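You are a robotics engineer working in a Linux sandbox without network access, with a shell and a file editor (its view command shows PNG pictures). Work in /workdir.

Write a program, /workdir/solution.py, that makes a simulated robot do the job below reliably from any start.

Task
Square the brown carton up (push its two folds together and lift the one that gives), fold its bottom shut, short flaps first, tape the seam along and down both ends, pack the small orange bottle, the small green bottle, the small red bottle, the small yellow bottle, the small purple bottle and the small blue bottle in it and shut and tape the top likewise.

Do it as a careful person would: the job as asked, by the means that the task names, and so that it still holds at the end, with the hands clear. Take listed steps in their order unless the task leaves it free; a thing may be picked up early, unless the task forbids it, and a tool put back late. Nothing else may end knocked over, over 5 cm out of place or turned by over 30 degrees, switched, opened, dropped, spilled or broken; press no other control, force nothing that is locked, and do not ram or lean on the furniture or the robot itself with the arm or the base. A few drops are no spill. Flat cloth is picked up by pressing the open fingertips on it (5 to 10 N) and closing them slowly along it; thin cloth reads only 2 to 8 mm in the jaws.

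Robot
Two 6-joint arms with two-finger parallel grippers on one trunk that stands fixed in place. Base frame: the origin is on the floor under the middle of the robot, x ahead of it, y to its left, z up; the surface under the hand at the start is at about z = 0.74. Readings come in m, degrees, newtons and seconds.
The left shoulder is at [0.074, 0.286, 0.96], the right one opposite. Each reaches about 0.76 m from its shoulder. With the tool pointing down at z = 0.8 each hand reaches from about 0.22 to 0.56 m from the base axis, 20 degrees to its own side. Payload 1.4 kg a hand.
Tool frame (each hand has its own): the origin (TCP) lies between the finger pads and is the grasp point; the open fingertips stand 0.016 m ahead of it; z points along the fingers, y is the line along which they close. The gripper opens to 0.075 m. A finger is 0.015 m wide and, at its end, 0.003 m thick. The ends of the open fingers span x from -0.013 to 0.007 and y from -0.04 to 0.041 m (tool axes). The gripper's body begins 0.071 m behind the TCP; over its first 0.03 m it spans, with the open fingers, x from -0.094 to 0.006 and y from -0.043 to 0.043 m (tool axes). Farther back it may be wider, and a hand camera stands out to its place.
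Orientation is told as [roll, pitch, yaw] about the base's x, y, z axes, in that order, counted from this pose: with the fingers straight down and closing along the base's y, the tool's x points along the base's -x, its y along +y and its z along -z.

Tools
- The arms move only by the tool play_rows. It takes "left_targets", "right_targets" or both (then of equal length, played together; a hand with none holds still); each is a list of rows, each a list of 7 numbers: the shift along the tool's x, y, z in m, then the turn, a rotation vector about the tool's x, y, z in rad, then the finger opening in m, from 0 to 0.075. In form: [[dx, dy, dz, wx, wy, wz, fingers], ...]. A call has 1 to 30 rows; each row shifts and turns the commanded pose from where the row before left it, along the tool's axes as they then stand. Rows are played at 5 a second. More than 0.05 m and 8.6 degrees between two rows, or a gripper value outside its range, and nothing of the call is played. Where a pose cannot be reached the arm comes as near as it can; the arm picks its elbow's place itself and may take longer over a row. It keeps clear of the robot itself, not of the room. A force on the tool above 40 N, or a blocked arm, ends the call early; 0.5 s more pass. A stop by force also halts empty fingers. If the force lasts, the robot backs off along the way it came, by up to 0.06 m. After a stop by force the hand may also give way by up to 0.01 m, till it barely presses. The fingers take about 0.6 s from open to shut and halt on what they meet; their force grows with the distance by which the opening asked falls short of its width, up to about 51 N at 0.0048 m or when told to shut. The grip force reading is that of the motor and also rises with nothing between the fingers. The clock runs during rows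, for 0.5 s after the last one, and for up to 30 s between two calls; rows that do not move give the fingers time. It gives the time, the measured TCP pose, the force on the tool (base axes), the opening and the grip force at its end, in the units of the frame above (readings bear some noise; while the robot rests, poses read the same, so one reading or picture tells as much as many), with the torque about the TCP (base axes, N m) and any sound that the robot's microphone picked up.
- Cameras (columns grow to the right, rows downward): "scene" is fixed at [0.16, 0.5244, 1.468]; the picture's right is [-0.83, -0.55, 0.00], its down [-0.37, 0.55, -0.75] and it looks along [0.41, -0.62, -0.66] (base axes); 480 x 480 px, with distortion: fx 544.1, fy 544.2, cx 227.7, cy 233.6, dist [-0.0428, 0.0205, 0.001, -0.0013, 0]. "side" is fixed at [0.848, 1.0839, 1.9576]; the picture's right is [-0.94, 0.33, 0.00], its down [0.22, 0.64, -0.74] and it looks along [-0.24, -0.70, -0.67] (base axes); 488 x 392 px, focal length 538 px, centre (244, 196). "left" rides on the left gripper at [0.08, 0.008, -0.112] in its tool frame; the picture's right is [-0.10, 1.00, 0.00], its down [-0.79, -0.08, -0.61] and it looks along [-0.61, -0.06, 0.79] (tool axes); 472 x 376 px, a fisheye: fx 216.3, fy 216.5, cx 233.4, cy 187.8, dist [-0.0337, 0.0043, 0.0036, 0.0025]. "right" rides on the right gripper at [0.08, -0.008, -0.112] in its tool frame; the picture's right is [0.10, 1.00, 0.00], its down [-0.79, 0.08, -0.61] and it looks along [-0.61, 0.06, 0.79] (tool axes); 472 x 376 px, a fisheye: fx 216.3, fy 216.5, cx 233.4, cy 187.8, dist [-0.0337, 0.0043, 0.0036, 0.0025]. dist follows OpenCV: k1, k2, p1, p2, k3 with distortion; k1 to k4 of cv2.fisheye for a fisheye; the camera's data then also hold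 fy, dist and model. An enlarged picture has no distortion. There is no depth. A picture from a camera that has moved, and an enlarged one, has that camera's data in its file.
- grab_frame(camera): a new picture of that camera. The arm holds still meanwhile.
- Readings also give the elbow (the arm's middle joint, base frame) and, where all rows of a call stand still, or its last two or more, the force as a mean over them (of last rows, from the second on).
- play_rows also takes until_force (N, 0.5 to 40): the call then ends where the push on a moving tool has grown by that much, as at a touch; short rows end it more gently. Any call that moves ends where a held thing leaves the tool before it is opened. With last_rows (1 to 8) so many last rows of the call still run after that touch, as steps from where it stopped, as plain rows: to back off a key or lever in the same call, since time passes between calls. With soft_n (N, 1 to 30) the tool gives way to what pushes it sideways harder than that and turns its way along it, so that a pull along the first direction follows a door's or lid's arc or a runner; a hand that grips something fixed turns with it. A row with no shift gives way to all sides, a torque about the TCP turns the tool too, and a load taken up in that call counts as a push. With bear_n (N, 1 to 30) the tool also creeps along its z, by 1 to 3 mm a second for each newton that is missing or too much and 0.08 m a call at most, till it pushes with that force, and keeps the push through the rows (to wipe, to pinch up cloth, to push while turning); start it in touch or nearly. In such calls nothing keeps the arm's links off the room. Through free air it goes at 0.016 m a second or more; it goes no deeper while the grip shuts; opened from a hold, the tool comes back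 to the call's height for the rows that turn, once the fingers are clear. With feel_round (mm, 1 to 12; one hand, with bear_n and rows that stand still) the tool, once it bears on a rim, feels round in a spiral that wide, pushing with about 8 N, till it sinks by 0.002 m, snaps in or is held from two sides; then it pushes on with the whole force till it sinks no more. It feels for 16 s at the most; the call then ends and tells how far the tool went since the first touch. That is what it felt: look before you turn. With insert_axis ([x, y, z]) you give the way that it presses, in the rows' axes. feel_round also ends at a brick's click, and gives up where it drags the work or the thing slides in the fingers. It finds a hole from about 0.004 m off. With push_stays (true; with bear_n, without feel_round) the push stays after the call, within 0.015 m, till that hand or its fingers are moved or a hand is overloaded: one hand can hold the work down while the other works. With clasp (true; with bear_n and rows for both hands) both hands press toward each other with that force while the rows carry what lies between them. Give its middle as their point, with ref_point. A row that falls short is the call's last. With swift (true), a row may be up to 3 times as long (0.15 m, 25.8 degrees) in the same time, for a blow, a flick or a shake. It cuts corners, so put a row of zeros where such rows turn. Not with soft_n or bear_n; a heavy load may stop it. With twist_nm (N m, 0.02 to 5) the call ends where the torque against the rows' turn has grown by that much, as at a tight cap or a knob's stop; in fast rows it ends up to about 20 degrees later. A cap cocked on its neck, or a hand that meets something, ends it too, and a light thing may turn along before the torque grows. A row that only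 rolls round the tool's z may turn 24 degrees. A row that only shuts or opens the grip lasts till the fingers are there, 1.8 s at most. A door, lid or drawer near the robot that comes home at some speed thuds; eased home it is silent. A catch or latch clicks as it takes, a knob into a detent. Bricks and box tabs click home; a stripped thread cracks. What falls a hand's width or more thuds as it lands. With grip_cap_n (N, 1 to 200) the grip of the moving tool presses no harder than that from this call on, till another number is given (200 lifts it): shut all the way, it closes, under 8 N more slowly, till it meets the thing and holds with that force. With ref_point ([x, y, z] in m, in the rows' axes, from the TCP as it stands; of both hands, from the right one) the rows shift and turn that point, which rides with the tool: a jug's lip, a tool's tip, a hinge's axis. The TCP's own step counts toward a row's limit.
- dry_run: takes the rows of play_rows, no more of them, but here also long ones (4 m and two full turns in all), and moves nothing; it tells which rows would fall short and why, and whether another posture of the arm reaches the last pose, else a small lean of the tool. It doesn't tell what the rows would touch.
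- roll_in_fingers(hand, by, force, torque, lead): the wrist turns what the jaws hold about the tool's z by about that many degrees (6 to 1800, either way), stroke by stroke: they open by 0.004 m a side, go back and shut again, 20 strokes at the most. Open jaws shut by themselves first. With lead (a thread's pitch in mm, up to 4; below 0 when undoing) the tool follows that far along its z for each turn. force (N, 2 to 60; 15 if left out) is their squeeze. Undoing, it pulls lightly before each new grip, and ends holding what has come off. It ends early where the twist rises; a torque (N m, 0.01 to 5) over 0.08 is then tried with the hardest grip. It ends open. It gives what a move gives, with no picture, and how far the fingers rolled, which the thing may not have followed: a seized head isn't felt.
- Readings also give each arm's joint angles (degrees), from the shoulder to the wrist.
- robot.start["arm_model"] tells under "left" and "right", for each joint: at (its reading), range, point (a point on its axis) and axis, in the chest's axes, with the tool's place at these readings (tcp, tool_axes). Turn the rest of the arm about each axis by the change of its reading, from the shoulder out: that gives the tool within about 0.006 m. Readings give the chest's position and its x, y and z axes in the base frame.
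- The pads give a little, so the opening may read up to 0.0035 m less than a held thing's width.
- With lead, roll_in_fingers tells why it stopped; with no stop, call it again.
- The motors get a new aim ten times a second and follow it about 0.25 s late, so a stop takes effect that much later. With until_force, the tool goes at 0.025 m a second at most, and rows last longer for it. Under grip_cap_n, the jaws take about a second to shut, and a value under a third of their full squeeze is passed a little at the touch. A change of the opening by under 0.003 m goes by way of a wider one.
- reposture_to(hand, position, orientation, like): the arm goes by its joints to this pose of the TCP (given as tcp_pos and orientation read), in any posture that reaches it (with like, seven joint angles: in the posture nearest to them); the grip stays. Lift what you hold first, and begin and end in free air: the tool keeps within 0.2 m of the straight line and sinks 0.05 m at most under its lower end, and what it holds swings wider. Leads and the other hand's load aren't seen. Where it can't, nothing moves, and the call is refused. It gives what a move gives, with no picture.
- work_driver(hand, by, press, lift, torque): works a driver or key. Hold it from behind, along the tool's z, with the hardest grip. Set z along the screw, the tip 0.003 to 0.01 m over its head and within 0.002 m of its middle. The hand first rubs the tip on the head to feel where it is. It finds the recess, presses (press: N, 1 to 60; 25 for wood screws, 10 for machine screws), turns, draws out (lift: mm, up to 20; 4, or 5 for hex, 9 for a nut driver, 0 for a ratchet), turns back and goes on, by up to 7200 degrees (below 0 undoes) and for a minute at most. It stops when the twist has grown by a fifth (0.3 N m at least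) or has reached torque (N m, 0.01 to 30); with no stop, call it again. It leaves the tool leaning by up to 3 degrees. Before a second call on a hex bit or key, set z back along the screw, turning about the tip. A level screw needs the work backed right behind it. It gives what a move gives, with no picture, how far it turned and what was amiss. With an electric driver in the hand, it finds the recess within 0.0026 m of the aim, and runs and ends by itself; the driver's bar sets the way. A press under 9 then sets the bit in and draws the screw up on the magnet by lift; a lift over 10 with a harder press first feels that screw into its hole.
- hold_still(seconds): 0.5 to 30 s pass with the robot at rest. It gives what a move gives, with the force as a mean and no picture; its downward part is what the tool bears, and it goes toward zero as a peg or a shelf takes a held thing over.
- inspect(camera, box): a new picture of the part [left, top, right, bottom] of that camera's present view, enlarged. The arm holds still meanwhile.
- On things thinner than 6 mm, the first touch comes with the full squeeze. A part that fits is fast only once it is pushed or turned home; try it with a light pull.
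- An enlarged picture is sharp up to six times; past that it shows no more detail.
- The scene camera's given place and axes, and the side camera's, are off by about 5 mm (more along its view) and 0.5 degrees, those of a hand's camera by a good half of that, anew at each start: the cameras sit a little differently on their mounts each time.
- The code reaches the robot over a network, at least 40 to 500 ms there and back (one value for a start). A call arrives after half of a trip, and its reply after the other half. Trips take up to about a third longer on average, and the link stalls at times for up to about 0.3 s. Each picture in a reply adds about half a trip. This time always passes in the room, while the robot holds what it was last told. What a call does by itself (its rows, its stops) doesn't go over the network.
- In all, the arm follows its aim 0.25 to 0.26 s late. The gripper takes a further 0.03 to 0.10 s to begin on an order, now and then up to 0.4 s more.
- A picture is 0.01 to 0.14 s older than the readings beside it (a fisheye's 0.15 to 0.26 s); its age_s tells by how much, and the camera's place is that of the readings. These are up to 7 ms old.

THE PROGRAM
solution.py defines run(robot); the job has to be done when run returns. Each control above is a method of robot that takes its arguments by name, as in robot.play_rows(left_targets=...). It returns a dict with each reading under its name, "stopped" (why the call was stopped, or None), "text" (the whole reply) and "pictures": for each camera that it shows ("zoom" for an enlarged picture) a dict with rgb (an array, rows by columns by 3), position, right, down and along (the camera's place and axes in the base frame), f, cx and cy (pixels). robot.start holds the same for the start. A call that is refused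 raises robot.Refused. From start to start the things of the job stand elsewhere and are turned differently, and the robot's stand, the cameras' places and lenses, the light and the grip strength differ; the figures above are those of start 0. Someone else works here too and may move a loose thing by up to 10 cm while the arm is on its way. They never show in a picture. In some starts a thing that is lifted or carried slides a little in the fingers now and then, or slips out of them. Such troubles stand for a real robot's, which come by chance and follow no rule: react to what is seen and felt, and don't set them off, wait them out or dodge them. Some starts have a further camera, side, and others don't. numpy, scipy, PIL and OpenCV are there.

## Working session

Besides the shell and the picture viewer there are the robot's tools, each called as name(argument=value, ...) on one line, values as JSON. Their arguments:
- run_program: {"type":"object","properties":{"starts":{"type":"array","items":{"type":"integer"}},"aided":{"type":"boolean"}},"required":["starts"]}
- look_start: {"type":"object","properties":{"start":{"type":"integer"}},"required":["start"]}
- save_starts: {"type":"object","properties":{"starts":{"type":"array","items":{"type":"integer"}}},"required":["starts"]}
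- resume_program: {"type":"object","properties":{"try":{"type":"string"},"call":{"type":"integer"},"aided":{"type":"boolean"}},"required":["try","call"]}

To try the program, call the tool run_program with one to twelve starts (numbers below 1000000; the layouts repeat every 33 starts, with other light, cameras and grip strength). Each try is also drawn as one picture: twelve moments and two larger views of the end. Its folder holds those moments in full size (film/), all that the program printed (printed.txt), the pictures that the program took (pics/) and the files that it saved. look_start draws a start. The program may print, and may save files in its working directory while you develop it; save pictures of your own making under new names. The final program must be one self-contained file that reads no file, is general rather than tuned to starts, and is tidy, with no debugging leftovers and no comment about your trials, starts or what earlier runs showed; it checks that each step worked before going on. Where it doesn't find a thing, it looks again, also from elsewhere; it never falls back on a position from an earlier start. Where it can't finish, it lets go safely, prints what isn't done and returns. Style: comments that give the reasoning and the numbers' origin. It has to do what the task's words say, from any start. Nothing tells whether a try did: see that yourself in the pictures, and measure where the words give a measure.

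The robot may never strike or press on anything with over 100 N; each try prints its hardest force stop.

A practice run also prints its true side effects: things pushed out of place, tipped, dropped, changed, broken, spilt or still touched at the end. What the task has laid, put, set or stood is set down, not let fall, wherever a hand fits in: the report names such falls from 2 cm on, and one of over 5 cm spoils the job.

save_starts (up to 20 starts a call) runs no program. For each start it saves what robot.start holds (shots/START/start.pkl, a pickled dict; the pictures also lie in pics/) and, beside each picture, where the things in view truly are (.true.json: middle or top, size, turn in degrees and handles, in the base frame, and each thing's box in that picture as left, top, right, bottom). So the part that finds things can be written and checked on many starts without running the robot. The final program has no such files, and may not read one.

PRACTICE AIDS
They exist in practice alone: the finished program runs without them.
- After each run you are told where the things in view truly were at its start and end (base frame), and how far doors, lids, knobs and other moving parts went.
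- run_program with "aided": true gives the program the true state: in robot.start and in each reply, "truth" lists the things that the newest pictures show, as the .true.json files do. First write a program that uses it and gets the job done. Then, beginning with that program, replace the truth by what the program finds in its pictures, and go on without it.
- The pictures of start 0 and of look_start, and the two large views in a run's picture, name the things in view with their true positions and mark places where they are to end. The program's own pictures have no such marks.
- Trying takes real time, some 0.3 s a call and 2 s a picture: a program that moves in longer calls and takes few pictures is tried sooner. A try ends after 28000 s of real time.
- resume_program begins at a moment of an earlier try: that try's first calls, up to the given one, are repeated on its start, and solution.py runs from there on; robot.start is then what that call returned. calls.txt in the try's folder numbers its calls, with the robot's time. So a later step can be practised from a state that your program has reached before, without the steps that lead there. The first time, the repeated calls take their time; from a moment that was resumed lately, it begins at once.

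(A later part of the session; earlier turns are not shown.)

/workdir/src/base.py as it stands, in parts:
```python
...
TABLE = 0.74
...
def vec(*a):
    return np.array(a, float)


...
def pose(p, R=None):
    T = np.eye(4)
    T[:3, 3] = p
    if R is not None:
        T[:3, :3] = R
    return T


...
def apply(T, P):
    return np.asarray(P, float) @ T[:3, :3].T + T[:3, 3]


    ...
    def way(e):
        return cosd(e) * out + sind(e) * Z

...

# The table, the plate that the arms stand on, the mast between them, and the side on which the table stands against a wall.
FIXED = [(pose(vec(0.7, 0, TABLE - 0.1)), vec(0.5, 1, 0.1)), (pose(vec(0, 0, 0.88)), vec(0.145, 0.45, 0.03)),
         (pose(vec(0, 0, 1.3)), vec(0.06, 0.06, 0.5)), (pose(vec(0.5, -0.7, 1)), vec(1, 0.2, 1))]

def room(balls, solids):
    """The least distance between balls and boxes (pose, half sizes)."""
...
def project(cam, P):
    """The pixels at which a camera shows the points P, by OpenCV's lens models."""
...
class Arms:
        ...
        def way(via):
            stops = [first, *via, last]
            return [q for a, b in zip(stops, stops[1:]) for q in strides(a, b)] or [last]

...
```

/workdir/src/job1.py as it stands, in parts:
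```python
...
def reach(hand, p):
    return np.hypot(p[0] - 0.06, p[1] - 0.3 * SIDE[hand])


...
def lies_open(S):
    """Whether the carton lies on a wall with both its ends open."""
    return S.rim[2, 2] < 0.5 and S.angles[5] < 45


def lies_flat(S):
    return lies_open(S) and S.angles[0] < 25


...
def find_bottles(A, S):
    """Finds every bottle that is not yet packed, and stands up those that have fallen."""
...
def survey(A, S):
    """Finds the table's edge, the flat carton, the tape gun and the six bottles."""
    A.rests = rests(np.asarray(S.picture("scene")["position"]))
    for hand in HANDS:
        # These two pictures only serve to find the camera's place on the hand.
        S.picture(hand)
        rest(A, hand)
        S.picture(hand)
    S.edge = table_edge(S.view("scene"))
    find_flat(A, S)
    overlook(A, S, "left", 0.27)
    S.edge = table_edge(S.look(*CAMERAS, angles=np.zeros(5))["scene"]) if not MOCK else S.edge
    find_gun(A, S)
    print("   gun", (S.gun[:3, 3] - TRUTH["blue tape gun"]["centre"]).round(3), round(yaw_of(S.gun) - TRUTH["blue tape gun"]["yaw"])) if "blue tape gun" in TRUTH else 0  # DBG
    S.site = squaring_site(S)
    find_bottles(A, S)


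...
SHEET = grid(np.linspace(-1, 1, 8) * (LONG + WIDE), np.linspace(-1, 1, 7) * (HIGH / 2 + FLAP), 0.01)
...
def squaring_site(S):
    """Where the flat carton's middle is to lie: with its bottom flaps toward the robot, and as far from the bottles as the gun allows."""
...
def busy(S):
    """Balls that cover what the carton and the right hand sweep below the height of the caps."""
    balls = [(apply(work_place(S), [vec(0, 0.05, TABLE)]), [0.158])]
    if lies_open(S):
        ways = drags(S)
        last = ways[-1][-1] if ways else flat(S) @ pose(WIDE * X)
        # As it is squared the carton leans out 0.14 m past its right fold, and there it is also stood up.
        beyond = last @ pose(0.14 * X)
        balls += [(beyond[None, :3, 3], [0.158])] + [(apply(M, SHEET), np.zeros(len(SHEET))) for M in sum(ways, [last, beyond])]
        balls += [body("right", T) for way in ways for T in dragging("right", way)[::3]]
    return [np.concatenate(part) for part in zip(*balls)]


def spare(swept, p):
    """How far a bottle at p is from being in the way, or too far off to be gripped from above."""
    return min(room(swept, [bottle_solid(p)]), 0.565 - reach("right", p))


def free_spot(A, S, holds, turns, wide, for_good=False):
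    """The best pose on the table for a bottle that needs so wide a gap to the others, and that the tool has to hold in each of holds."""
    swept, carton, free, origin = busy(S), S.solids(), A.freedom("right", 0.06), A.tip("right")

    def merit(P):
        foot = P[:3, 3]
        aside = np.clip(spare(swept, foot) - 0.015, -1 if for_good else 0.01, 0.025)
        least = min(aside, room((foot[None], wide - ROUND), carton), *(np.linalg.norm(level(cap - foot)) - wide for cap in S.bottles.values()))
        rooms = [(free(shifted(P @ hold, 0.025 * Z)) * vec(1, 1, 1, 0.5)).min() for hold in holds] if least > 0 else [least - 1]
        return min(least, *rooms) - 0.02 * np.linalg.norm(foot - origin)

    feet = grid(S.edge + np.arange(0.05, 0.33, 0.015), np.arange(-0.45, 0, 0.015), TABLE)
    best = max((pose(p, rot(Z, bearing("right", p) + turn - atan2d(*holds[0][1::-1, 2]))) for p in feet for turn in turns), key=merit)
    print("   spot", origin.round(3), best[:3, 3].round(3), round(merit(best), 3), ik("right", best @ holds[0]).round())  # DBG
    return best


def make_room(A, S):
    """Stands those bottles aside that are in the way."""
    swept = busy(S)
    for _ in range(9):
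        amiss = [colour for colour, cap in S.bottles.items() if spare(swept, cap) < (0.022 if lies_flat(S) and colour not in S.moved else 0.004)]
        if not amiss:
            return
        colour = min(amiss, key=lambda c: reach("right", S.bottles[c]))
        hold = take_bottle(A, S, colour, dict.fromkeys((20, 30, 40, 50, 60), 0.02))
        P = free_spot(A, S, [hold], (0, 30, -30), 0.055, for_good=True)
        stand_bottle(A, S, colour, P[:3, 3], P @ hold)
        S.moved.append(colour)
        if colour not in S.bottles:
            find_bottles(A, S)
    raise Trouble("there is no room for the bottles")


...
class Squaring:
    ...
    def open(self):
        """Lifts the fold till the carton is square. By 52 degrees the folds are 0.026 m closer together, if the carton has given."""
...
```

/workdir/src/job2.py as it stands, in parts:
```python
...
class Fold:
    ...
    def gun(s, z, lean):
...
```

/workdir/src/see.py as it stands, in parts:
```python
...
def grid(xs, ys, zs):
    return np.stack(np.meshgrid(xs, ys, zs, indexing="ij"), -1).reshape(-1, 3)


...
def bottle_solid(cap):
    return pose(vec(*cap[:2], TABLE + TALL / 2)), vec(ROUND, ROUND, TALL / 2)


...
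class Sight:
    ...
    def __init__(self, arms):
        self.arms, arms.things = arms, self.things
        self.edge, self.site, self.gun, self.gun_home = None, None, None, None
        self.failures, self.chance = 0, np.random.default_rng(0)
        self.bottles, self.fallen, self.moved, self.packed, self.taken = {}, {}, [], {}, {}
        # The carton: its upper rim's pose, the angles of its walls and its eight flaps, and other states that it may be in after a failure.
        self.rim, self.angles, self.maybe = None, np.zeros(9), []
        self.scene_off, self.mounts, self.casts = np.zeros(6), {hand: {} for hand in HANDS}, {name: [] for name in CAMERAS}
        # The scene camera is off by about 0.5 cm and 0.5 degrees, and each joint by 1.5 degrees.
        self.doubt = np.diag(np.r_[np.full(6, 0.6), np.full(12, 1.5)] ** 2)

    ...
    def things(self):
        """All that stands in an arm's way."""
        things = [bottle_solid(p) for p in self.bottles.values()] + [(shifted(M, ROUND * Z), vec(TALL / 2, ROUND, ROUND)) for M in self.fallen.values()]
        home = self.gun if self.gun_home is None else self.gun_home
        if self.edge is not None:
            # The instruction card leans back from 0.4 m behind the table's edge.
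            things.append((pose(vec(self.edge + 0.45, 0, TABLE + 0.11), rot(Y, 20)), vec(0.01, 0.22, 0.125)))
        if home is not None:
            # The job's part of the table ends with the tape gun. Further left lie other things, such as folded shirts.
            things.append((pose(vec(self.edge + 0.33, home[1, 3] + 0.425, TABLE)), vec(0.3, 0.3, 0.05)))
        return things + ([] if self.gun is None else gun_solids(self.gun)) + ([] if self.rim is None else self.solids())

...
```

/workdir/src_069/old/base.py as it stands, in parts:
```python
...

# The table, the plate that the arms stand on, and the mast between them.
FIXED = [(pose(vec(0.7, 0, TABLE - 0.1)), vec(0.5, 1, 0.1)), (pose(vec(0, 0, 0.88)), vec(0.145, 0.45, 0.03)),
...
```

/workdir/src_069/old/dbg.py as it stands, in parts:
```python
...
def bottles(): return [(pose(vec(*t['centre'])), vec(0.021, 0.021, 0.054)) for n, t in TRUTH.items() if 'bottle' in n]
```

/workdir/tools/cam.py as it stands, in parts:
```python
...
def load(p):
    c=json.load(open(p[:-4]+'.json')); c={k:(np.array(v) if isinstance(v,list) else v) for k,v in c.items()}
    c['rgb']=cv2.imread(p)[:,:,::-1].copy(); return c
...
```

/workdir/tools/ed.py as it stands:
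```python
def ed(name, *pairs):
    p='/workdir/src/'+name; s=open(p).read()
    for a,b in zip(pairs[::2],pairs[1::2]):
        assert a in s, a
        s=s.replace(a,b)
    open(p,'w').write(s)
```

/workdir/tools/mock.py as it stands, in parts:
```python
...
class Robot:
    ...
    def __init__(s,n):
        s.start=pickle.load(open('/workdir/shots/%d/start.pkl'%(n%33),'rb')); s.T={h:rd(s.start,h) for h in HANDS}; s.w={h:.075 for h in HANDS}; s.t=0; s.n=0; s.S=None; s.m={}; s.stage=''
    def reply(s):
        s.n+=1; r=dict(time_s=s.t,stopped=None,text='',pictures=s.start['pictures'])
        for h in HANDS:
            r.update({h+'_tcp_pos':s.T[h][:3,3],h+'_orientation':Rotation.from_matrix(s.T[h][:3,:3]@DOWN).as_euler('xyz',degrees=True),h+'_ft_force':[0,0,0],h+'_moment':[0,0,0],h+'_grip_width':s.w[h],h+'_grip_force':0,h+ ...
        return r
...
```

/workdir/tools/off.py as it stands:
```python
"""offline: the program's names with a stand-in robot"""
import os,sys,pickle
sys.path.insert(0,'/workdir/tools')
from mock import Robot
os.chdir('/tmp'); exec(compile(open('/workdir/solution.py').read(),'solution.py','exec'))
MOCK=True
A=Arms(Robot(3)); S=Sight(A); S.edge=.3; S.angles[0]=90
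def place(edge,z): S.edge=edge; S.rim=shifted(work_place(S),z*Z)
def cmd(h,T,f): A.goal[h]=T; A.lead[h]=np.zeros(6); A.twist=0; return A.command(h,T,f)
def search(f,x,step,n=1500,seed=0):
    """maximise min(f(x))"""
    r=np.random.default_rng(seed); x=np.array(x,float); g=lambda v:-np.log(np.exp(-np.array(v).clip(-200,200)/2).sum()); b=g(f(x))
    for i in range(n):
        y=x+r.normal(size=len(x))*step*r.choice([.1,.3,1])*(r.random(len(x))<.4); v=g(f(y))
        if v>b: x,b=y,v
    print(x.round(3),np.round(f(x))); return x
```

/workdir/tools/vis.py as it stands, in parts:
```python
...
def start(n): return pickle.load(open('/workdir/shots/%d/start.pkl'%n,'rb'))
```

```bash
cd /workdir; cd tools; cat > /tmp/g4.py <<'EOF'
from off import *
L=pickle.load(open('/tmp/L.pkl','rb')); ims=[]
for n in (9,25,7,31,16,22):
    st=pickle.load(open('/workdir/shots/%d/start.pkl'%n,'rb')); cam=st['pictures']['right']; im=np.ascontiguousarray(cam['rgb'][...,::-1]).copy()
    for y,c in ((-.5,(0,0,255)),(-.6,(0,255,0)),(-.7,(255,0,0))):
        q=project(cam,grid(np.linspace(L[n]['edge'],L[n]['edge']+.5,20),y,TABLE)).astype(np.int32); cv2.polylines(im,[q],False,c,1)
    cv2.putText(im,str(n),(5,20),0,.7,(0,255,255),2); ims.append(im[:300,130:])
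cv2.imwrite('/workdir/v/wall.png',np.vstack([np.hstack(ims[:3]),np.hstack(ims[3:])]))
EOF
python3 - < /tmp/g4.py
```

```text
(no output)
```

View /workdir/v/wall.png

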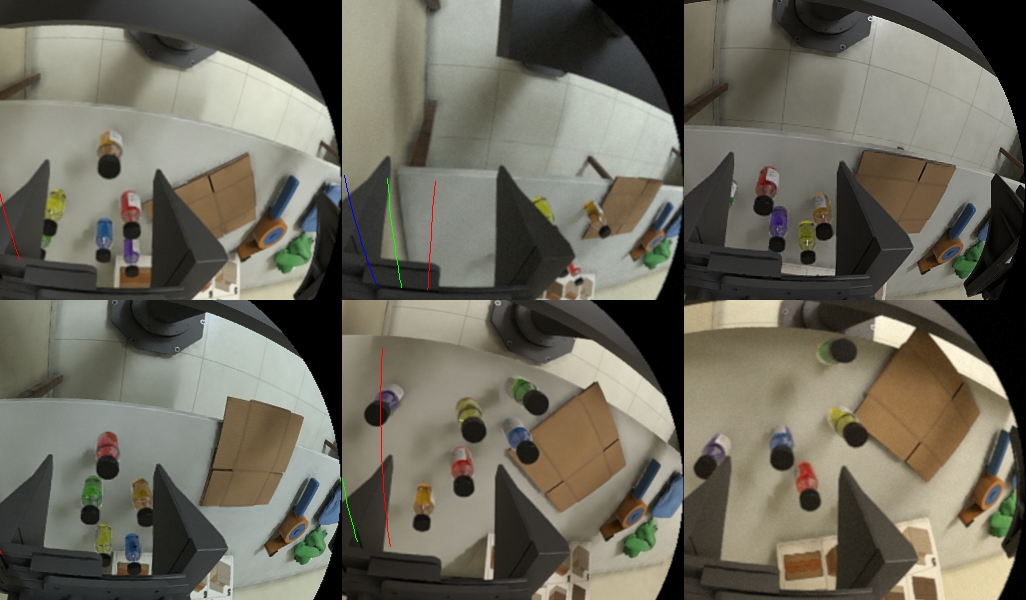

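```bash
cd /workdir/tools; python3 - <<'EOF'
from ed import ed
ed('base.py','''# The table, the plate that the arms stand on, the mast between them, and the side on which the table stands against a wall.''','''# The table, the plate that the arms stand on, and the mast between them.''',
''', (pose(vec(0.5, -0.7, 1)), vec(1, 0.2, 1))]''',']')
ed('see.py','''        home = self.gun if self.gun_home is None else self.gun_home
''','''        things.append((pose(vec(0.5, self.wall - 0.2, 1)), vec(1, 0.2, 1)))
        home = self.gun if self.gun_home is None else self.gun_home
''','''        self.edge, self.site, self.gun, self.gun_home = None, None, None, None
''','''        # The table's near edge (x), and how far to the right (y) it is sure to go on before it ends at a wall.
        self.edge, self.wall = None, -0.5
        self.site, self.gun, self.gun_home = None, None, None
''')
ed('job1.py','''    S.site = squaring_site(S)
    find_bottles(A, S)''','''    # The gun lies at the left end of the job's part of the table, which is over 0.9 m wide.
    S.wall, S.site = min(S.wall, S.gun[1, 3] - 0.8), squaring_site(S)
    find_bottles(A, S)''',
'np.arange(-0.45, 0, 0.015), TABLE)','np.arange(S.wall + 0.08, 0, 0.015), TABLE)',
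'''        # As it is squared the carton leans out 0.14 m past its right fold, and there it is also stood up.
        beyond = last @ pose(0.14 * X)
        balls += [(beyond[None, :3, 3], [0.158])] + [(apply(M, SHEET), np.zeros(len(SHEET))) for M in sum(ways, [last, beyond])]
''','''        # As it is squared, the carton leans out 0.13 m past its right fold. Then it is stood up, with the right hand beyond it.
        balls += [(apply(M, SHEET), np.zeros(len(SHEET))) for M in sum(ways, [last, last @ pose(0.13 * X)])]
        balls += [(apply(last, [vec(0.09, 0, 0), vec(0.27, -0.02, 0)]), [0.158, 0.06])]
''',
'''def spare(swept, p):
    """How far a bottle at p is from being in the way, or too far off to be gripped from above."""
    return min(room(swept, [bottle_solid(p)]), 0.565 - reach("right", p))
''','''def spare(swept, p, farthest=0.565):
    """How far a bottle at p is from being in the way, or too far off to be gripped from above."""
    return min(room(swept, [bottle_solid(p)]), farthest - reach("right", p))
''',
'''    """Stands those bottles aside that are in the way."""
    swept = busy(S)
    for _ in range(9):
        amiss = [colour for colour, cap in S.bottles.items() if spare(swept, cap) < (0.022 if lies_flat(S) and colour not in S.moved else 0.004)]
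''','''    """Stands those bottles aside that are in the way. Those that stand too far off are fetched once the carton stands and leaves more room."""
    swept, farthest, early = busy(S), 1 if lies_open(S) else 0.565, S.angles[1:].max() < 45 and not S.failures
    for _ in range(9):
        amiss = [colour for colour, cap in S.bottles.items() if spare(swept, cap, farthest) < (0.02 if early and colour not in S.moved else 0.004)]
''')
EOF
./dev 2; ./mm 9 25 2>&1 | grep -v anchored | cut -c1-170; ./mm 14 7 2>&1 | grep -v anchored| cut -c1-170; grep -n "def mark" -A12 ../src/dbg.py | cut -c1-250; grep -n "def begin" -A14 ../src/dbg.py | cut -c1-250
```

```text
   spot [ 0.358 -0.273  0.858] [ 0.36  -0.414  0.74 ] 0.017 [-21.   9. 126.  25.  90.  -0.]
   spot [ 0.488 -0.217  0.858] [ 0.45  -0.429  0.74 ] 0.016 [-18.  27. 102.  31.  90.  -0.]
   spot [ 0.504 -0.371  0.858] [ 0.525 -0.444  0.74 ] 0.018 [-17.  43.  76.  41.  90.   0.]
   spot [ 0.576 -0.261  0.858] [ 0.39  -0.489  0.74 ] 0.015 [-30.  21. 111.  28.  90.   0.]
   twist 97 19 1ready a12 th=2.0 span 271
0surv(21 10) 1squa(21 24) 1read(13 17)
mock 9 ok 208 s 109 calls, cpu 17
   spot [ 0.463 -0.271  0.858] [ 0.468 -0.375  0.74 ] 0.018 [-10.  27. 101.  32.  90.   0.]
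   spot [ 0.471 -0.106  0.858] [ 0.558 -0.345  0.74 ] 0.015 [-5. 46. 70. 44. 90.  0.]
   spot [ 0.591 -0.254  0.858] [ 0.543 -0.42   0.74 ] 0.017 [-15.  47.  69.  47.  80. -30.]
   tight travel right 6 6 25 [array([ 26.,  18., 474.,  84.]), array([ 11.,  18., 512., 140.])] 1square_up gripped blue
   spot [ 0.645 -0.148  0.859] [ 0.573 -0.285  0.74 ] -1.005 [ 2. 33. 99.  7. 90. -0.]
   twist 96 20 1ready a12 th=2.0 span 271
0surv(22 12) 1squa(21 20) 1read(22 15)
mock 25 ok 202 s 107 calls, cpu 19
   spot [ 0.356 -0.329  0.858] [ 0.338 -0.369  0.74 ] 0.018 [-14.   2. 134.  24.  90.  -0.]
   spot [ 0.447 -0.221  0.858] [ 0.443 -0.399  0.74 ] 0.017 [-14.  24. 107.  30.  90.   0.]
   spot [ 0.534 -0.292  0.858] [ 0.563 -0.309  0.74 ] 0.019 [-1. 47. 69. 44. 90. -0.]
   call 75 after dragged: arms, plate, things [ -7.  93. 120.]
   call 77 after dragged: arms, plate, things [  6.  89. 154.]
   twist 102 19 1ready touch th=90.0 span 277
   twist 103 21 1ready a12 th=90.0 span 271
0surv(23 14) 1squa(21 21) 1read(21 17)
mock 14 ok 192 s 113 calls, cpu 14
   spot [ 0.487 -0.143  0.858] [ 0.46  -0.285  0.74 ] 0.017 [  2.  25. 105.  30.  90.   0.]
   spot [ 0.526 -0.229  0.858] [ 0.55 -0.27  0.74] 0.018 [ 4. 44. 74. 42. 90.  0.]
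   spot [ 0.54  -0.026  0.858] [ 0.535 -0.345  0.74 ] 0.014 [-5. 32. 96. 22. 90.  0.]
   spot [ 0.59  -0.112  0.858] [ 0.445 -0.36   0.74 ] 0.015 [ -9.  16. 121.  13.  90.  -0.]
   spot [ 0.629 -0.041  0.859] [ 0.565 -0.42   0.74 ] 0.013 [-13.  35.  97.   8.  90.   0.]
   twist 109 19 1ready a12 th=2.0 span 271
0surv(99 99) 1squa(21 24) 1read(22 16)
mock 7 ok 225 s 124 calls, cpu 17
76:def mark(A, stage):
77-    import copy
78-    r = A.robot; A.last = r.hold_still(seconds=0.5)
79-    MARKS.append(copy.deepcopy(dict(n=r.n, stage=stage, time=A.last['time_s'], pos=list(A.last['left_tcp_pos']) + list(A.last['right_tcp_pos']), truth=TRUTH,
80-        arms={k: v for k, v in vars(A).items() if k not in ('robot', 'last', 'things')}, sight={k: v for k, v in vars(r.S).items() if k != 'arms'})))
81-    pickle.dump(MARKS, open('marks.pkl', 'wb')); print('== %s @%d t=%.0f' % (stage, r.n, A.last['time_s']))
82-def spotted(S, name, cam, seen):
83-    print('  spot#%d %s' % (S.arms.robot.n, name), *['%s(%.0f %.0f; %.2f)' % (c[0], *(p - TRUTH['small %s bottle' % c]['centre'])[:2] * 1000, s) for c, (p, s) in seen.items() if 'small %s bottle' % c in TRUTH])
84-import sys, builtins
85-_out = open('out.txt', 'w') if RUNNO else sys.stdout
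86-def print(*a, **k): builtins.print(*a, **k, file=_out, flush=True)
87-MOCK = False
88-
53:def begin(robot):
54-    import json, glob
55-    for f in glob.glob('/workdir/shots/%d/pics/*.true.json' % (STARTNO % 33)): truth({'truth': json.load(open(f))['things']})
56-    robot = Logged(robot); truth(robot.start); robot.A = Arms(robot); robot.S = Sight(robot.A); first = None
57-    if robot.start['time_s'] > 0:
58-        for p in sorted(glob.glob('/workdir/runs/*_start%d/marks.pkl' % STARTNO)):
59-            for l in pickle.load(open(p, 'rb')):
60-                if abs(l['time'] - robot.start['time_s']) < 2.5 and np.abs(np.subtract(l['pos'], robot.start['left_tcp_pos'] + robot.start['right_tcp_pos'])).max() < 0.004:
61-                    vars(robot.A).update(l['arms']); TRUTH.update(l['truth']); vars(robot.S).update(l['sight']); robot.A.heard = ''; robot.S.packed = robot.S.packed if isinstance(robot.S.packed, dict) else dict.fromkeys(robot.S.packed, NONE); robo
62-        for p in sorted(glob.glob('/workdir/runs/*_start%d/marks.pkl' % STARTNO))[::-1] if not first else ():
63-            f = open(p.replace('marks', 'log'), 'rb')
64-            while not first:
65-                try: l = pickle.load(f)
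66-                except Exception: break
67-                r = l['reply']
```

```bash
cd /workdir/tools; python3 - <<'EOF'
from ed import ed
ed('job1.py','def free_spot(A, S, holds, turns, wide, for_good=False):','def free_spot(A, S, holds, turns, wide, farthest=None):',
'''        aside = np.clip(spare(swept, foot) - 0.015, -1 if for_good else 0.01, 0.025)
''','''        # A place out of the way and in easy reach is better. With farthest given, it has to be out of the way and within that reach.
        aside = np.clip(spare(swept, foot) - 0.015, min(spare(swept, foot, farthest) - 0.015, 0.006) if farthest else 0.01, 0.025)
''','0.055, for_good=True)','0.055, farthest)','1 if lies_open(S) else 0.565','0.8 if lies_open(S) else 0.565')
EOF
./dev 2; ./mm 25 30 2>&1 | grep -v anchored | cut -c1-170
```

```text
   spot [ 0.463 -0.271  0.858] [ 0.468 -0.375  0.74 ] 0.018 [-10.  27. 101.  32.  90.   0.]
   spot [ 0.471 -0.106  0.858] [ 0.558 -0.345  0.74 ] 0.015 [-5. 46. 70. 44. 90.  0.]
   spot [ 0.591 -0.254  0.858] [ 0.543 -0.42   0.74 ] 0.017 [-15.  47.  69.  47.  80. -30.]
   tight travel right 6 6 25 [array([ 26.,  18., 474.,  84.]), array([ 11.,  18., 512., 140.])] 1square_up gripped blue
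   spot [ 0.645 -0.148  0.859] [ 0.678 -0.195  0.74 ] 0.003 [10. 61. 50. 29. 90. -0.]
   twist 96 20 1ready a12 th=2.0 span 271
0surv(22 12) 1squa(21 18) 1read(22 15)
mock 25 ok 201 s 107 calls, cpu 20
   spot [ 0.442 -0.192  0.858] [ 0.414 -0.315  0.74 ] 0.018 [ -2.  16. 118.  26.  90.  -0.]
   spot [ 0.477 -0.084  0.858] [ 0.519 -0.315  0.74 ] 0.016 [-2. 37. 87. 37. 90.  0.]
   spot [ 0.602 -0.12   0.859] [ 0.579 -0.375  0.74 ] 0.015 [-8. 36. 96.  9. 90. -0.]
   spot [ 0.594 -0.061  0.858] [ 0.504 -0.39   0.74 ] 0.014 [-11.  28. 104.  19.  90.   0.]
   twist 96 18 1ready a12 th=2.0 span 271
0surv(21 8) 1squa(21 18) 1read(22 17)
mock 30 ok 208 s 107 calls, cpu 17
```

run_program(starts=[4035,4051,4042,4038,4033,4026], aided=true)

```text
start 4035: the program ran to its end; ended at 672 s after 433 calls; force stops 5, the hardest at 40 N; side effects: none; picture: runs/072_start4035/film.png
truly, at the start (base frame, m): brown carton middle [0.476, 0.033, 0.742], turned -53.0 degrees; small orange bottle middle [0.356, -0.273, 0.793], turned -139.0 degrees; brown carton inside top [0.431, -0.001, 0.798], turned -53.0 degrees; small green bottle middle [0.598, -0.404, 0.793], turned -34.0 degrees; small red bottle middle [0.486, -0.217, 0.793], turned -124.0 degrees; small yellow bottle middle [0.502, -0.371, 0.793], turned 31.0 degrees; small purple bottle middle [0.632, -0.187, 0.793], turned -146.0 degrees; small blue bottle middle [0.574, -0.261, 0.793], turned 24.0 degrees; brown carton left bottom flap middle [0.392, 0.0, 0.748], turned to 0.0 degrees (shut 90.0, open 0.0); brown carton front bottom flap middle [0.404, -0.022, 0.742], turned to 0.0 degrees (shut 90.0, open 0.0); brown carton left wall middle [0.461, 0.053, 0.748], turned to 2.0 degrees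 (shut 90.0, open 0.0); brown carton back bottom flap middle [0.471, -0.109, 0.749], turned to 0.0 degrees (shut 90.0, open 0.0); brown carton left top flap middle [0.53, 0.106, 0.748], turned to 0.0 degrees (shut 90.0, open 0.0); brown carton back wall middle [0.543, -0.054, 0.749], turned to 178.0 degrees (shut 90.0, open 0.0); brown carton front top flap middle [0.548, 0.088, 0.742], turned to 0.0 degrees (shut 90.0, open 0.0); blue tape gun middle [0.509, 0.222, 0.769], turned 4.0 degrees
truly, at the end (base frame, m): brown carton middle [0.404, 0.059, 0.742], turned -88.0 degrees; small orange bottle middle [0.351, -0.408, 0.793], turned -166.0 degrees; brown carton inside top [0.348, 0.057, 0.798], turned -88.0 degrees; small green bottle middle [0.598, -0.404, 0.793], turned -34.0 degrees; small red bottle middle [0.427, -0.411, 0.793], turned -152.0 degrees; small yellow bottle middle [0.502, -0.371, 0.793], turned 31.0 degrees; small purple bottle middle [0.632, -0.187, 0.793], turned -146.0 degrees; small blue bottle middle [0.519, -0.439, 0.793], turned 2.0 degrees; folded blue t-shirt middle [0.445, 0.515, 0.771], turned -179.0 degrees; brown carton right bottom flap middle [0.322, -0.079, 0.744], turned to 0.0 degrees (shut 90.0, open 0.0); folded white t-shirt middle [0.451, 0.51, 0.75], turned 179.0 degrees; brown carton back bottom flap middle [0.317, -0.054, 0.749], turned to 0.0 degrees (shut 90.0, open 0.0); brown carton right wall middle [0.409, -0.076, 0.744], turned to 2.0 degrees (shut 90.0, open 0.0); brown carton back wall middle [0.408, -0.051, 0.749], turned to 178.0 degrees (shut 90.0, open 0.0)
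truly, parts that move: brown carton left bottom flap turns from 90 (shut) to 0 (open) degrees: 0 at the start, 0 to 0 on the way, 0 at the end; brown carton front bottom flap turns from 90 (shut) to 0 (open) degrees: 0 at the start, 0 to 0.2 on the way, 0.1 at the end; brown carton left wall turns from 90 (shut) to 0 (open) degrees: 2 at the start, 2 to 2 on the way, 2 at the end; brown carton back bottom flap turns from 90 (shut) to 0 (open) degrees: 0 at the start, 0 to 0 on the way, 0 at the end; brown carton left top flap turns from 90 (shut) to 0 (open) degrees: 0 at the start, 0 to 0 on the way, 0 at the end; brown carton back wall turns from 90 (shut) to 0 (open) degrees: 178 at the start, 178 to 178 on the way, 178 at the end; brown carton front top flap turns from 90 (shut) to 0 (open) degrees: 0 at the start, 0 to 0.1 on the way, 0.1 at the end; brown carton back top flap turns from 90 (shut) to 0 (open) degrees: 0 at the start, 0 to 0 on the way, 0 at the end

start 4051: the program ran to its end; ended at 213 s after 107 calls; force stops 0; side effects: none; picture: runs/072_start4051/film.png
truly, at the start (base frame, m): brown carton middle [0.483, 0.126, 0.742], turned -89.0 degrees; small orange bottle middle [0.469, -0.107, 0.793], turned -135.0 degrees; brown carton inside top [0.426, 0.125, 0.798], turned -89.0 degrees; small green bottle middle [0.634, -0.321, 0.793], turned 89.0 degrees; small red bottle middle [0.723, -0.037, 0.793], turned -106.0 degrees; small yellow bottle middle [0.461, -0.271, 0.793], turned 67.0 degrees; small purple bottle middle [0.641, -0.149, 0.793], turned 122.0 degrees; small blue bottle middle [0.589, -0.253, 0.793], turned 19.0 degrees; brown carton left bottom flap middle [0.396, 0.15, 0.748], turned to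 0.0 degrees (shut 90.0, open 0.0); brown carton front bottom flap middle [0.392, 0.125, 0.742], turned to 0.0 degrees (shut 90.0, open 0.0); brown carton back bottom flap middle [0.393, 0.015, 0.749], turned to 0.0 degrees (shut 90.0, open 0.0); brown carton right bottom flap middle [0.397, -0.01, 0.744], turned to -0.0 degrees (shut 90.0, open 0.0); brown carton left wall middle [0.483, 0.151, 0.748], turned to 2.0 degrees (shut 90.0, open 0.0); brown carton back wall middle [0.484, 0.016, 0.749], turned to 178.0 degrees (shut 90.0, open 0.0); brown carton left top flap middle [0.569, 0.152, 0.748], turned to 0.0 degrees (shut 90.0, open 0.0); brown carton front top flap middle [0.574, 0.127, 0.742], turned to 0.0 degrees (shut 90.0, open 0.0)
truly, at the end (base frame, m): brown carton middle [0.445, 0.043, 0.858], turned -159.0 degrees; small orange bottle middle [0.526, -0.311, 0.793], turned -162.0 degrees; brown carton inside top [0.466, -0.01, 0.915], turned -159.0 degrees; small green bottle middle [0.634, -0.321, 0.793], turned 89.0 degrees; small red bottle middle [0.723, -0.037, 0.793], turned -106.0 degrees; small yellow bottle middle [0.451, -0.325, 0.793], turned 59.0 degrees; small purple bottle middle [0.566, -0.385, 0.793], turned 98.0 degrees; small blue bottle middle [0.589, -0.253, 0.793], turned 19.0 degrees; brown carton back bottom flap middle [0.481, -0.065, 0.949], turned to -0.0 degrees (shut 90.0, open 0.0); brown carton front bottom flap middle [0.445, 0.043, 0.949], turned to 0.0 degrees (shut 90.0, open 0.0); brown carton back wall middle [0.481, -0.065, 0.858], turned to 93.0 degrees (shut 90.0, open 0.0); brown carton left bottom flap middle [0.539, 0.018, 0.945], turned to 0.0 degrees (shut 90.0, open 0.0); brown carton left wall middle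 [0.539, 0.018, 0.858], turned to 87.0 degrees (shut 90.0, open 0.0); brown carton right bottom flap middle [0.387, -0.041, 0.945], turned to 0.1 degrees (shut 90.0, open 0.0); brown carton right wall middle [0.387, -0.041, 0.858], turned to 87.0 degrees (shut 90.0, open 0.0); brown carton front top flap middle [0.445, 0.043, 0.768], turned to -0.0 degrees (shut 90.0, open 0.0)
truly, parts that move: brown carton left bottom flap turns from 90 (shut) to 0 (open) degrees: 0 at the start, 0 to 0 on the way, 0 at the end; brown carton front bottom flap turns from 90 (shut) to 0 (open) degrees: 0 at the start, 0 to 0 on the way, 0 at the end; brown carton back bottom flap turns from 90 (shut) to 0 (open) degrees: 0 at the start, 0 to 0 on the way, -0 at the end; brown carton right bottom flap turns from 90 (shut) to 0 (open) degrees: -0 at the start, -0 to 0.1 on the way, 0.1 at the end; brown carton left wall turns from 90 (shut) to 0 (open) degrees: 2 at the start, 2 to 135 on the way, 87 at the end; brown carton back wall turns from 90 (shut) to 0 (open) degrees: 178 at the start, 45 to 178 on the way, 93 at the end; brown carton left top flap turns from 90 (shut) to 0 (open) degrees: 0 at the start, 0 to 0 on the way, 0 at the end; brown carton front top flap turns from 90 (shut) to 0 (open) degrees: 0 at the start, 0 to 0 on the way, -0 at the end

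start 4042: the program ran to its end; ended at 725 s after 381 calls; force stops 1, the hardest at 40 N; side effects: none; picture: runs/072_start4042/film.png
truly, at the start (base frame, m): brown carton middle [0.422, -0.027, 0.742], turned -123.0 degrees; small orange bottle middle [0.551, -0.389, 0.793], turned -177.0 degrees; brown carton inside top [0.374, 0.003, 0.798], turned -123.0 degrees; small green bottle middle [0.293, -0.275, 0.793], turned 11.0 degrees; small red bottle middle [0.45, -0.335, 0.793], turned -41.0 degrees; small yellow bottle middle [0.353, -0.345, 0.793], turned 110.0 degrees; small purple bottle middle [0.351, -0.475, 0.793], turned -109.0 degrees; small blue bottle middle [0.369, -0.257, 0.793], turned -44.0 degrees; brown carton back bottom flap middle [0.286, -0.07, 0.749], turned to 0.0 degrees (shut 90.0, open 0.0); brown carton right bottom flap middle [0.275, -0.093, 0.744], turned to -0.0 degrees (shut 90.0, open 0.0); brown carton front bottom flap middle [0.346, 0.022, 0.742], turned to 0.0 degrees (shut 90.0, open 0.0); brown carton left bottom flap middle [0.363, 0.041, 0.748], turned to 0.0 degrees (shut 90.0, open 0.0); brown carton back wall middle [0.362, -0.12, 0.749], turned to 178.0 degrees (shut 90.0, open 0.0); brown carton right wall middle [0.348, -0.141, 0.744], turned to 2.0 degrees (shut 90.0, open 0.0); brown carton left wall middle [0.435, -0.006, 0.748], turned to 2.0 degrees (shut 90.0, open 0.0); brown carton back top flap middle [0.438, -0.169, 0.749], turned to 0.0 degrees (shut 90.0, open 0.0)
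truly, at the end (base frame, m): brown carton middle [0.383, 0.068, 0.742], turned -79.0 degrees; small orange bottle middle [0.551, -0.389, 0.793], turned -177.0 degrees; brown carton inside top [0.327, 0.057, 0.798], turned -79.0 degrees; small green bottle middle [0.293, -0.275, 0.793], turned 11.0 degrees; small red bottle middle [0.459, -0.434, 0.793], turned -75.0 degrees; small yellow bottle middle [0.336, -0.373, 0.793], turned 103.0 degrees; small purple bottle middle [0.351, -0.475, 0.793], turned -109.0 degrees; small blue bottle middle [0.399, -0.403, 0.793], turned -39.0 degrees; folded blue t-shirt middle [0.395, 0.515, 0.771], turned -179.0 degrees; folded white t-shirt middle [0.401, 0.51, 0.75], turned 179.0 degrees; brown carton back bottom flap middle [0.314, -0.057, 0.749], turned to 0.0 degrees (shut 90.0, open 0.0); brown carton right wall middle [0.408, -0.065, 0.744], turned to 2.0 degrees (shut 90.0, open 0.0); brown carton back wall middle [0.404, -0.04, 0.749], turned to 178.0 degrees (shut 90.0, open 0.0)
truly, parts that move: brown carton back bottom flap turns from 90 (shut) to 0 (open) degrees: 0 at the start, 0 to 0 on the way, 0 at the end; brown carton right bottom flap turns from 90 (shut) to 0 (open) degrees: -0 at the start, -0 to 0.1 on the way, 0.1 at the end; brown carton front bottom flap turns from 90 (shut) to 0 (open) degrees: 0 at the start, 0 to 0.1 on the way, 0.1 at the end; brown carton left bottom flap turns from 90 (shut) to 0 (open) degrees: 0 at the start, 0 to 0 on the way, 0 at the end; brown carton back wall turns from 90 (shut) to 0 (open) degrees: 178 at the start, 178 to 178 on the way, 178 at the end; brown carton right wall turns from 90 (shut) to 0 (open) degrees: 2 at the start, 2 to 2 on the way, 2 at the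 end; brown carton left wall turns from 90 (shut) to 0 (open) degrees: 2 at the start, 2 to 2 on the way, 2 at the end; brown carton back top flap turns from 90 (shut) to 0 (open) degrees: 0 at the start, 0 to 0 on the way, 0 at the end

start 4038: the program ran to its end; ended at 637 s after 350 calls; force stops 3, the hardest at 40 N; side effects: none; picture: runs/072_start4038/film.png
truly, at the start (base frame, m): brown carton middle [0.403, 0.099, 0.742], turned -119.0 degrees; small orange bottle middle [0.445, -0.36, 0.793], turned -21.0 degrees; brown carton inside top [0.354, 0.126, 0.798], turned -119.0 degrees; small green bottle middle [0.513, -0.149, 0.793], turned 44.0 degrees; small red bottle middle [0.261, -0.19, 0.793], turned -33.0 degrees; small yellow bottle middle [0.376, -0.194, 0.793], turned -130.0 degrees; small purple bottle middle [0.25, -0.272, 0.793], turned 164.0 degrees; small blue bottle middle [0.486, -0.245, 0.793], turned -25.0 degrees; brown carton back bottom flap middle [0.271, 0.046, 0.749], turned to 0.0 degrees (shut 90.0, open 0.0); brown carton right bottom flap middle [0.262, 0.023, 0.744], turned to -0.0 degrees (shut 90.0, open 0.0); brown carton back wall middle [0.351, 0.003, 0.749], turned to 178.0 degrees (shut 90.0, open 0.0); brown carton right wall middle [0.338, -0.019, 0.744], turned to 2.0 degrees (shut 90.0, open 0.0); brown carton front bottom flap middle [0.324, 0.143, 0.742], turned to 0.0 degrees (shut 90.0, open 0.0); brown carton left bottom flap middle [0.339, 0.163, 0.748], turned to 0.0 degrees (shut 90.0, open 0.0); brown carton left wall middle [0.416, 0.121, 0.748], turned to 2.0 degrees (shut 90.0, open 0.0); brown carton back top flap middle [0.43, -0.041, 0.749], turned to 0.0 degrees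 (shut 90.0, open 0.0)
truly, at the end (base frame, m): brown carton middle [0.381, 0.064, 0.858], turned -155.0 degrees; small orange bottle middle [0.445, -0.36, 0.793], turned -21.0 degrees; brown carton inside top [0.405, 0.012, 0.915], turned -155.0 degrees; small green bottle middle [0.396, -0.297, 0.793], turned 26.0 degrees; small red bottle middle [0.261, -0.19, 0.793], turned -33.0 degrees; small yellow bottle middle [0.313, -0.275, 0.793], turned -142.0 degrees; small purple bottle middle [0.25, -0.272, 0.793], turned 164.0 degrees; small blue bottle middle [0.526, -0.295, 0.793], turned -33.0 degrees; brown carton back bottom flap middle [0.432, -0.038, 0.949], turned to 0.0 degrees (shut 90.0, open 0.0); brown carton back wall middle [0.432, -0.038, 0.858], turned to 88.1 degrees (shut 90.0, open 0.0); brown carton front bottom flap middle [0.381, 0.063, 0.949], turned to 1.3 degrees (shut 90.0, open 0.0); brown carton left bottom flap middle [0.481, 0.047, 0.945], turned to 0.0 degrees (shut 90.0, open 0.0); brown carton left wall middle [0.481, 0.047, 0.858], turned to 91.9 degrees (shut 90.0, open 0.0); brown carton right bottom flap middle [0.332, -0.022, 0.945], turned to 0.1 degrees (shut 90.0, open 0.0); brown carton right wall middle [0.332, -0.022, 0.858], turned to 91.9 degrees (shut 90.0, open 0.0); brown carton front top flap middle [0.381, 0.063, 0.768], turned to -0.0 degrees (shut 90.0, open 0.0)
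truly, parts that move: brown carton back bottom flap turns from 90 (shut) to 0 (open) degrees: 0 at the start, 0 to 0 on the way, 0 at the end; brown carton right bottom flap turns from 90 (shut) to 0 (open) degrees: -0 at the start, -0 to 0.1 on the way, 0.1 at the end; brown carton back wall turns from 90 (shut) to 0 (open) degrees: 178 at the start, 45 to 178 on the way, 88.1 at the end; brown carton right wall turns from 90 (shut) to 0 (open) degrees: 2 at the start, 2 to 93 on the way, 91.9 at the end; brown carton front bottom flap turns from 90 (shut) to 0 (open) degrees: 0 at the start, 0 to 1.3 on the way, 1.3 at the end; brown carton left bottom flap turns from 90 (shut) to 0 (open) degrees: 0 at the start, 0 to 0 on the way, 0 at the end; brown carton left wall turns from 90 (shut) to 0 (open) degrees: 2 at the start, 2 to 135 on the way, 91.9 at the end; brown carton back top flap turns from 90 (shut) to 0 (open) degrees: 0 at the start, 0 to 1.4 on the way, 1.4 at the end

start 4033: the program ran to its end; ended at 456 s after 256 calls; force stops 0; side effects: none; picture: runs/072_start4033/film.png
truly, at the start (base frame, m): brown carton middle [0.516, 0.222, 0.742], turned -89.0 degrees; small orange bottle middle [0.537, -0.028, 0.793], turned -47.0 degrees; brown carton inside top [0.46, 0.221, 0.798], turned -89.0 degrees; small green bottle middle [0.524, -0.229, 0.793], turned -102.0 degrees; small red bottle middle [0.485, -0.144, 0.793], turned -139.0 degrees; small yellow bottle middle [0.625, -0.043, 0.793], turned 105.0 degrees; small purple bottle middle [0.587, -0.113, 0.793], turned 99.0 degrees; small blue bottle middle [0.728, -0.116, 0.793], turned 96.0 degrees; brown carton back bottom flap middle [0.428, 0.11, 0.749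], turned to 0.0 degrees (shut 90.0, open 0.0); brown carton front bottom flap middle [0.425, 0.22, 0.742], turned to 0.0 degrees (shut 90.0, open 0.0); brown carton left bottom flap middle [0.429, 0.245, 0.748], turned to 0.0 degrees (shut 90.0, open 0.0); brown carton back wall middle [0.519, 0.112, 0.749], turned to 178.0 degrees (shut 90.0, open 0.0); brown carton left wall middle [0.516, 0.247, 0.748], turned to 2.0 degrees (shut 90.0, open 0.0); brown carton back top flap middle [0.61, 0.114, 0.749], turned to 0.0 degrees (shut 90.0, open 0.0); brown carton left top flap middle [0.602, 0.249, 0.748], turned to 0.0 degrees (shut 90.0, open 0.0); brown carton front top flap middle [0.607, 0.224, 0.742], turned to 0.0 degrees (shut 90.0, open 0.0)
truly, at the end (base frame, m): brown carton middle [0.456, 0.05, 0.858], turned -158.0 degrees; small orange bottle middle [0.497, -0.337, 0.793], turned -82.0 degrees; brown carton inside top [0.477, -0.003, 0.915], turned -158.0 degrees; small green bottle middle [0.547, -0.268, 0.793], turned -107.0 degrees; small red bottle middle [0.454, -0.281, 0.793], turned -158.0 degrees; small yellow bottle middle [0.536, -0.407, 0.793], turned 67.0 degrees; small purple bottle middle [0.575, -0.341, 0.793], turned 55.0 degrees; small blue bottle middle [0.728, -0.116, 0.793], turned 96.0 degrees; brown carton front bottom flap middle [0.456, 0.049, 0.949], turned to 0.6 degrees (shut 90.0, open 0.0); brown carton back bottom flap middle [0.466, -0.064, 0.949], turned to 0.0 degrees (shut 90.0, open 0.0); brown carton back wall middle [0.466, -0.064, 0.858], turned to 107.4 degrees (shut 90.0, open 0.0); brown carton left wall middle [0.537, 0.023, 0.858], turned to 72.6 degrees (shut 90.0, open 0.0); brown carton left bottom flap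 middle [0.537, 0.023, 0.945], turned to 0.0 degrees (shut 90.0, open 0.0); brown carton right bottom flap middle [0.385, -0.037, 0.945], turned to 0.1 degrees (shut 90.0, open 0.0); brown carton right wall middle [0.385, -0.037, 0.858], turned to 72.6 degrees (shut 90.0, open 0.0); brown carton front top flap middle [0.456, 0.049, 0.768], turned to 0.5 degrees (shut 90.0, open 0.0)
truly, parts that move: brown carton back bottom flap turns from 90 (shut) to 0 (open) degrees: 0 at the start, 0 to 0 on the way, 0 at the end; brown carton front bottom flap turns from 90 (shut) to 0 (open) degrees: 0 at the start, 0 to 0.6 on the way, 0.6 at the end; brown carton left bottom flap turns from 90 (shut) to 0 (open) degrees: 0 at the start, 0 to 0 on the way, 0 at the end; brown carton back wall turns from 90 (shut) to 0 (open) degrees: 178 at the start, 45 to 178 on the way, 107.4 at the end; brown carton left wall turns from 90 (shut) to 0 (open) degrees: 2 at the start, 2 to 135 on the way, 72.6 at the end; brown carton back top flap turns from 90 (shut) to 0 (open) degrees: 0 at the start, -0.1 to 0.2 on the way, -0.1 at the end; brown carton left top flap turns from 90 (shut) to 0 (open) degrees: 0 at the start, 0 to 0 on the way, 0 at the end; brown carton front top flap turns from 90 (shut) to 0 (open) degrees: 0 at the start, 0 to 0.5 on the way, 0.5 at the end

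start 4026: the program ran to its end; ended at 404 s after 223 calls; force stops 0; side effects: none; picture: runs/072_start4026/film.png
truly, at the start (base frame, m): brown carton middle [0.419, 0.122, 0.742], turned -71.0 degrees; small orange bottle middle [0.522, -0.324, 0.793], turned -30.0 degrees; brown carton inside top [0.365, 0.103, 0.798], turned -71.0 degrees; small green bottle middle [0.388, -0.162, 0.793], turned 78.0 degrees; small red bottle middle [0.478, -0.145, 0.793], turned 131.0 degrees; small yellow bottle middle [0.643, -0.293, 0.793], turned 147.0 degrees; small purple bottle middle [0.565, -0.209, 0.793], turned 109.0 degrees; small blue bottle middle [0.374, -0.272, 0.793], turned -164.0 degrees; brown carton back bottom flap middle [0.369, -0.012, 0.749], turned to 0.0 degrees (shut 90.0, open 0.0); brown carton front bottom flap middle [0.333, 0.092, 0.742], turned to 0.0 degrees (shut 90.0, open 0.0); brown carton left bottom flap middle [0.328, 0.117, 0.748], turned to 0.0 degrees (shut 90.0, open 0.0); brown carton back wall middle [0.455, 0.018, 0.749], turned to 178.0 degrees (shut 90.0, open 0.0); brown carton left wall middle [0.41, 0.146, 0.748], turned to 2.0 degrees (shut 90.0, open 0.0); brown carton back top flap middle [0.54, 0.048, 0.749], turned to 0.0 degrees (shut 90.0, open 0.0); brown carton left top flap middle [0.492, 0.174, 0.748], turned to 0.0 degrees (shut 90.0, open 0.0); brown carton front top flap middle [0.504, 0.152, 0.742], turned to 0.0 degrees (shut 90.0, open 0.0)
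truly, at the end (base frame, m): brown carton middle [0.385, 0.072, 0.858], turned -157.0 degrees; small orange bottle middle [0.522, -0.324, 0.793], turned -30.0 degrees; brown carton inside top [0.408, 0.02, 0.915], turned -157.0 degrees; small green bottle middle [0.421, -0.303, 0.793], turned 56.0 degrees; small red bottle middle [0.45, -0.379, 0.793], turned 100.0 degrees; small yellow bottle middle [0.643, -0.293, 0.793], turned 147.0 degrees; small purple bottle middle [0.559, -0.237, 0.793], turned 106.0 degrees; small blue bottle middle [0.349, -0.287, 0.793], turned -168.0 degrees; brown carton back wall middle [0.411, -0.039, 0.858], turned to 100.5 degrees (shut 90.0, open 0.0); brown carton back bottom flap middle [0.411, -0.039, 0.949], turned to 0.0 degrees (shut 90.0, open 0.0); brown carton front bottom flap middle [0.386, 0.071, 0.949], turned to 1.4 degrees (shut 90.0, open 0.0); brown carton left wall middle [0.474, 0.048, 0.858], turned to 79.5 degrees (shut 90.0, open 0.0); brown carton left bottom flap middle [0.474, 0.048, 0.945], turned to 0.0 degrees (shut 90.0, open 0.0); brown carton right wall middle [0.323, -0.015, 0.858], turned to 79.5 degrees (shut 90.0, open 0.0); brown carton right bottom flap middle [0.323, -0.015, 0.945], turned to 0.1 degrees (shut 90.0, open 0.0); brown carton front top flap middle [0.385, 0.072, 0.768], turned to -0.2 degrees (shut 90.0, open 0.0)
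truly, parts that move: brown carton back bottom flap turns from 90 (shut) to 0 (open) degrees: 0 at the start, 0 to 0 on the way, 0 at the end; brown carton front bottom flap turns from 90 (shut) to 0 (open) degrees: 0 at the start, 0 to 1.5 on the way, 1.4 at the end; brown carton left bottom flap turns from 90 (shut) to 0 (open) degrees: 0 at the start, 0 to 0 on the way, 0 at the end; brown carton back wall turns from 90 (shut) to 0 (open) degrees: 178 at the start, 45 to 178 on the way, 100.5 at the end; brown carton left wall turns from 90 (shut) to 0 (open) degrees: 2 at the start, 2 to 135 on the way, 79.5 at the end; brown carton back top flap turns from 90 (shut) to 0 (open) degrees: 0 at the start, 0 to 0.6 on the way, 0.5 at the end; brown carton left top flap turns from 90 (shut) to 0 (open) degrees: 0 at the start, 0 to 0 on the way, 0 at the end; brown carton front top flap turns from 90 (shut) to 0 (open) degrees: 0 at the start, -0.2 to 0.1 on the way, -0.2 at the end
```

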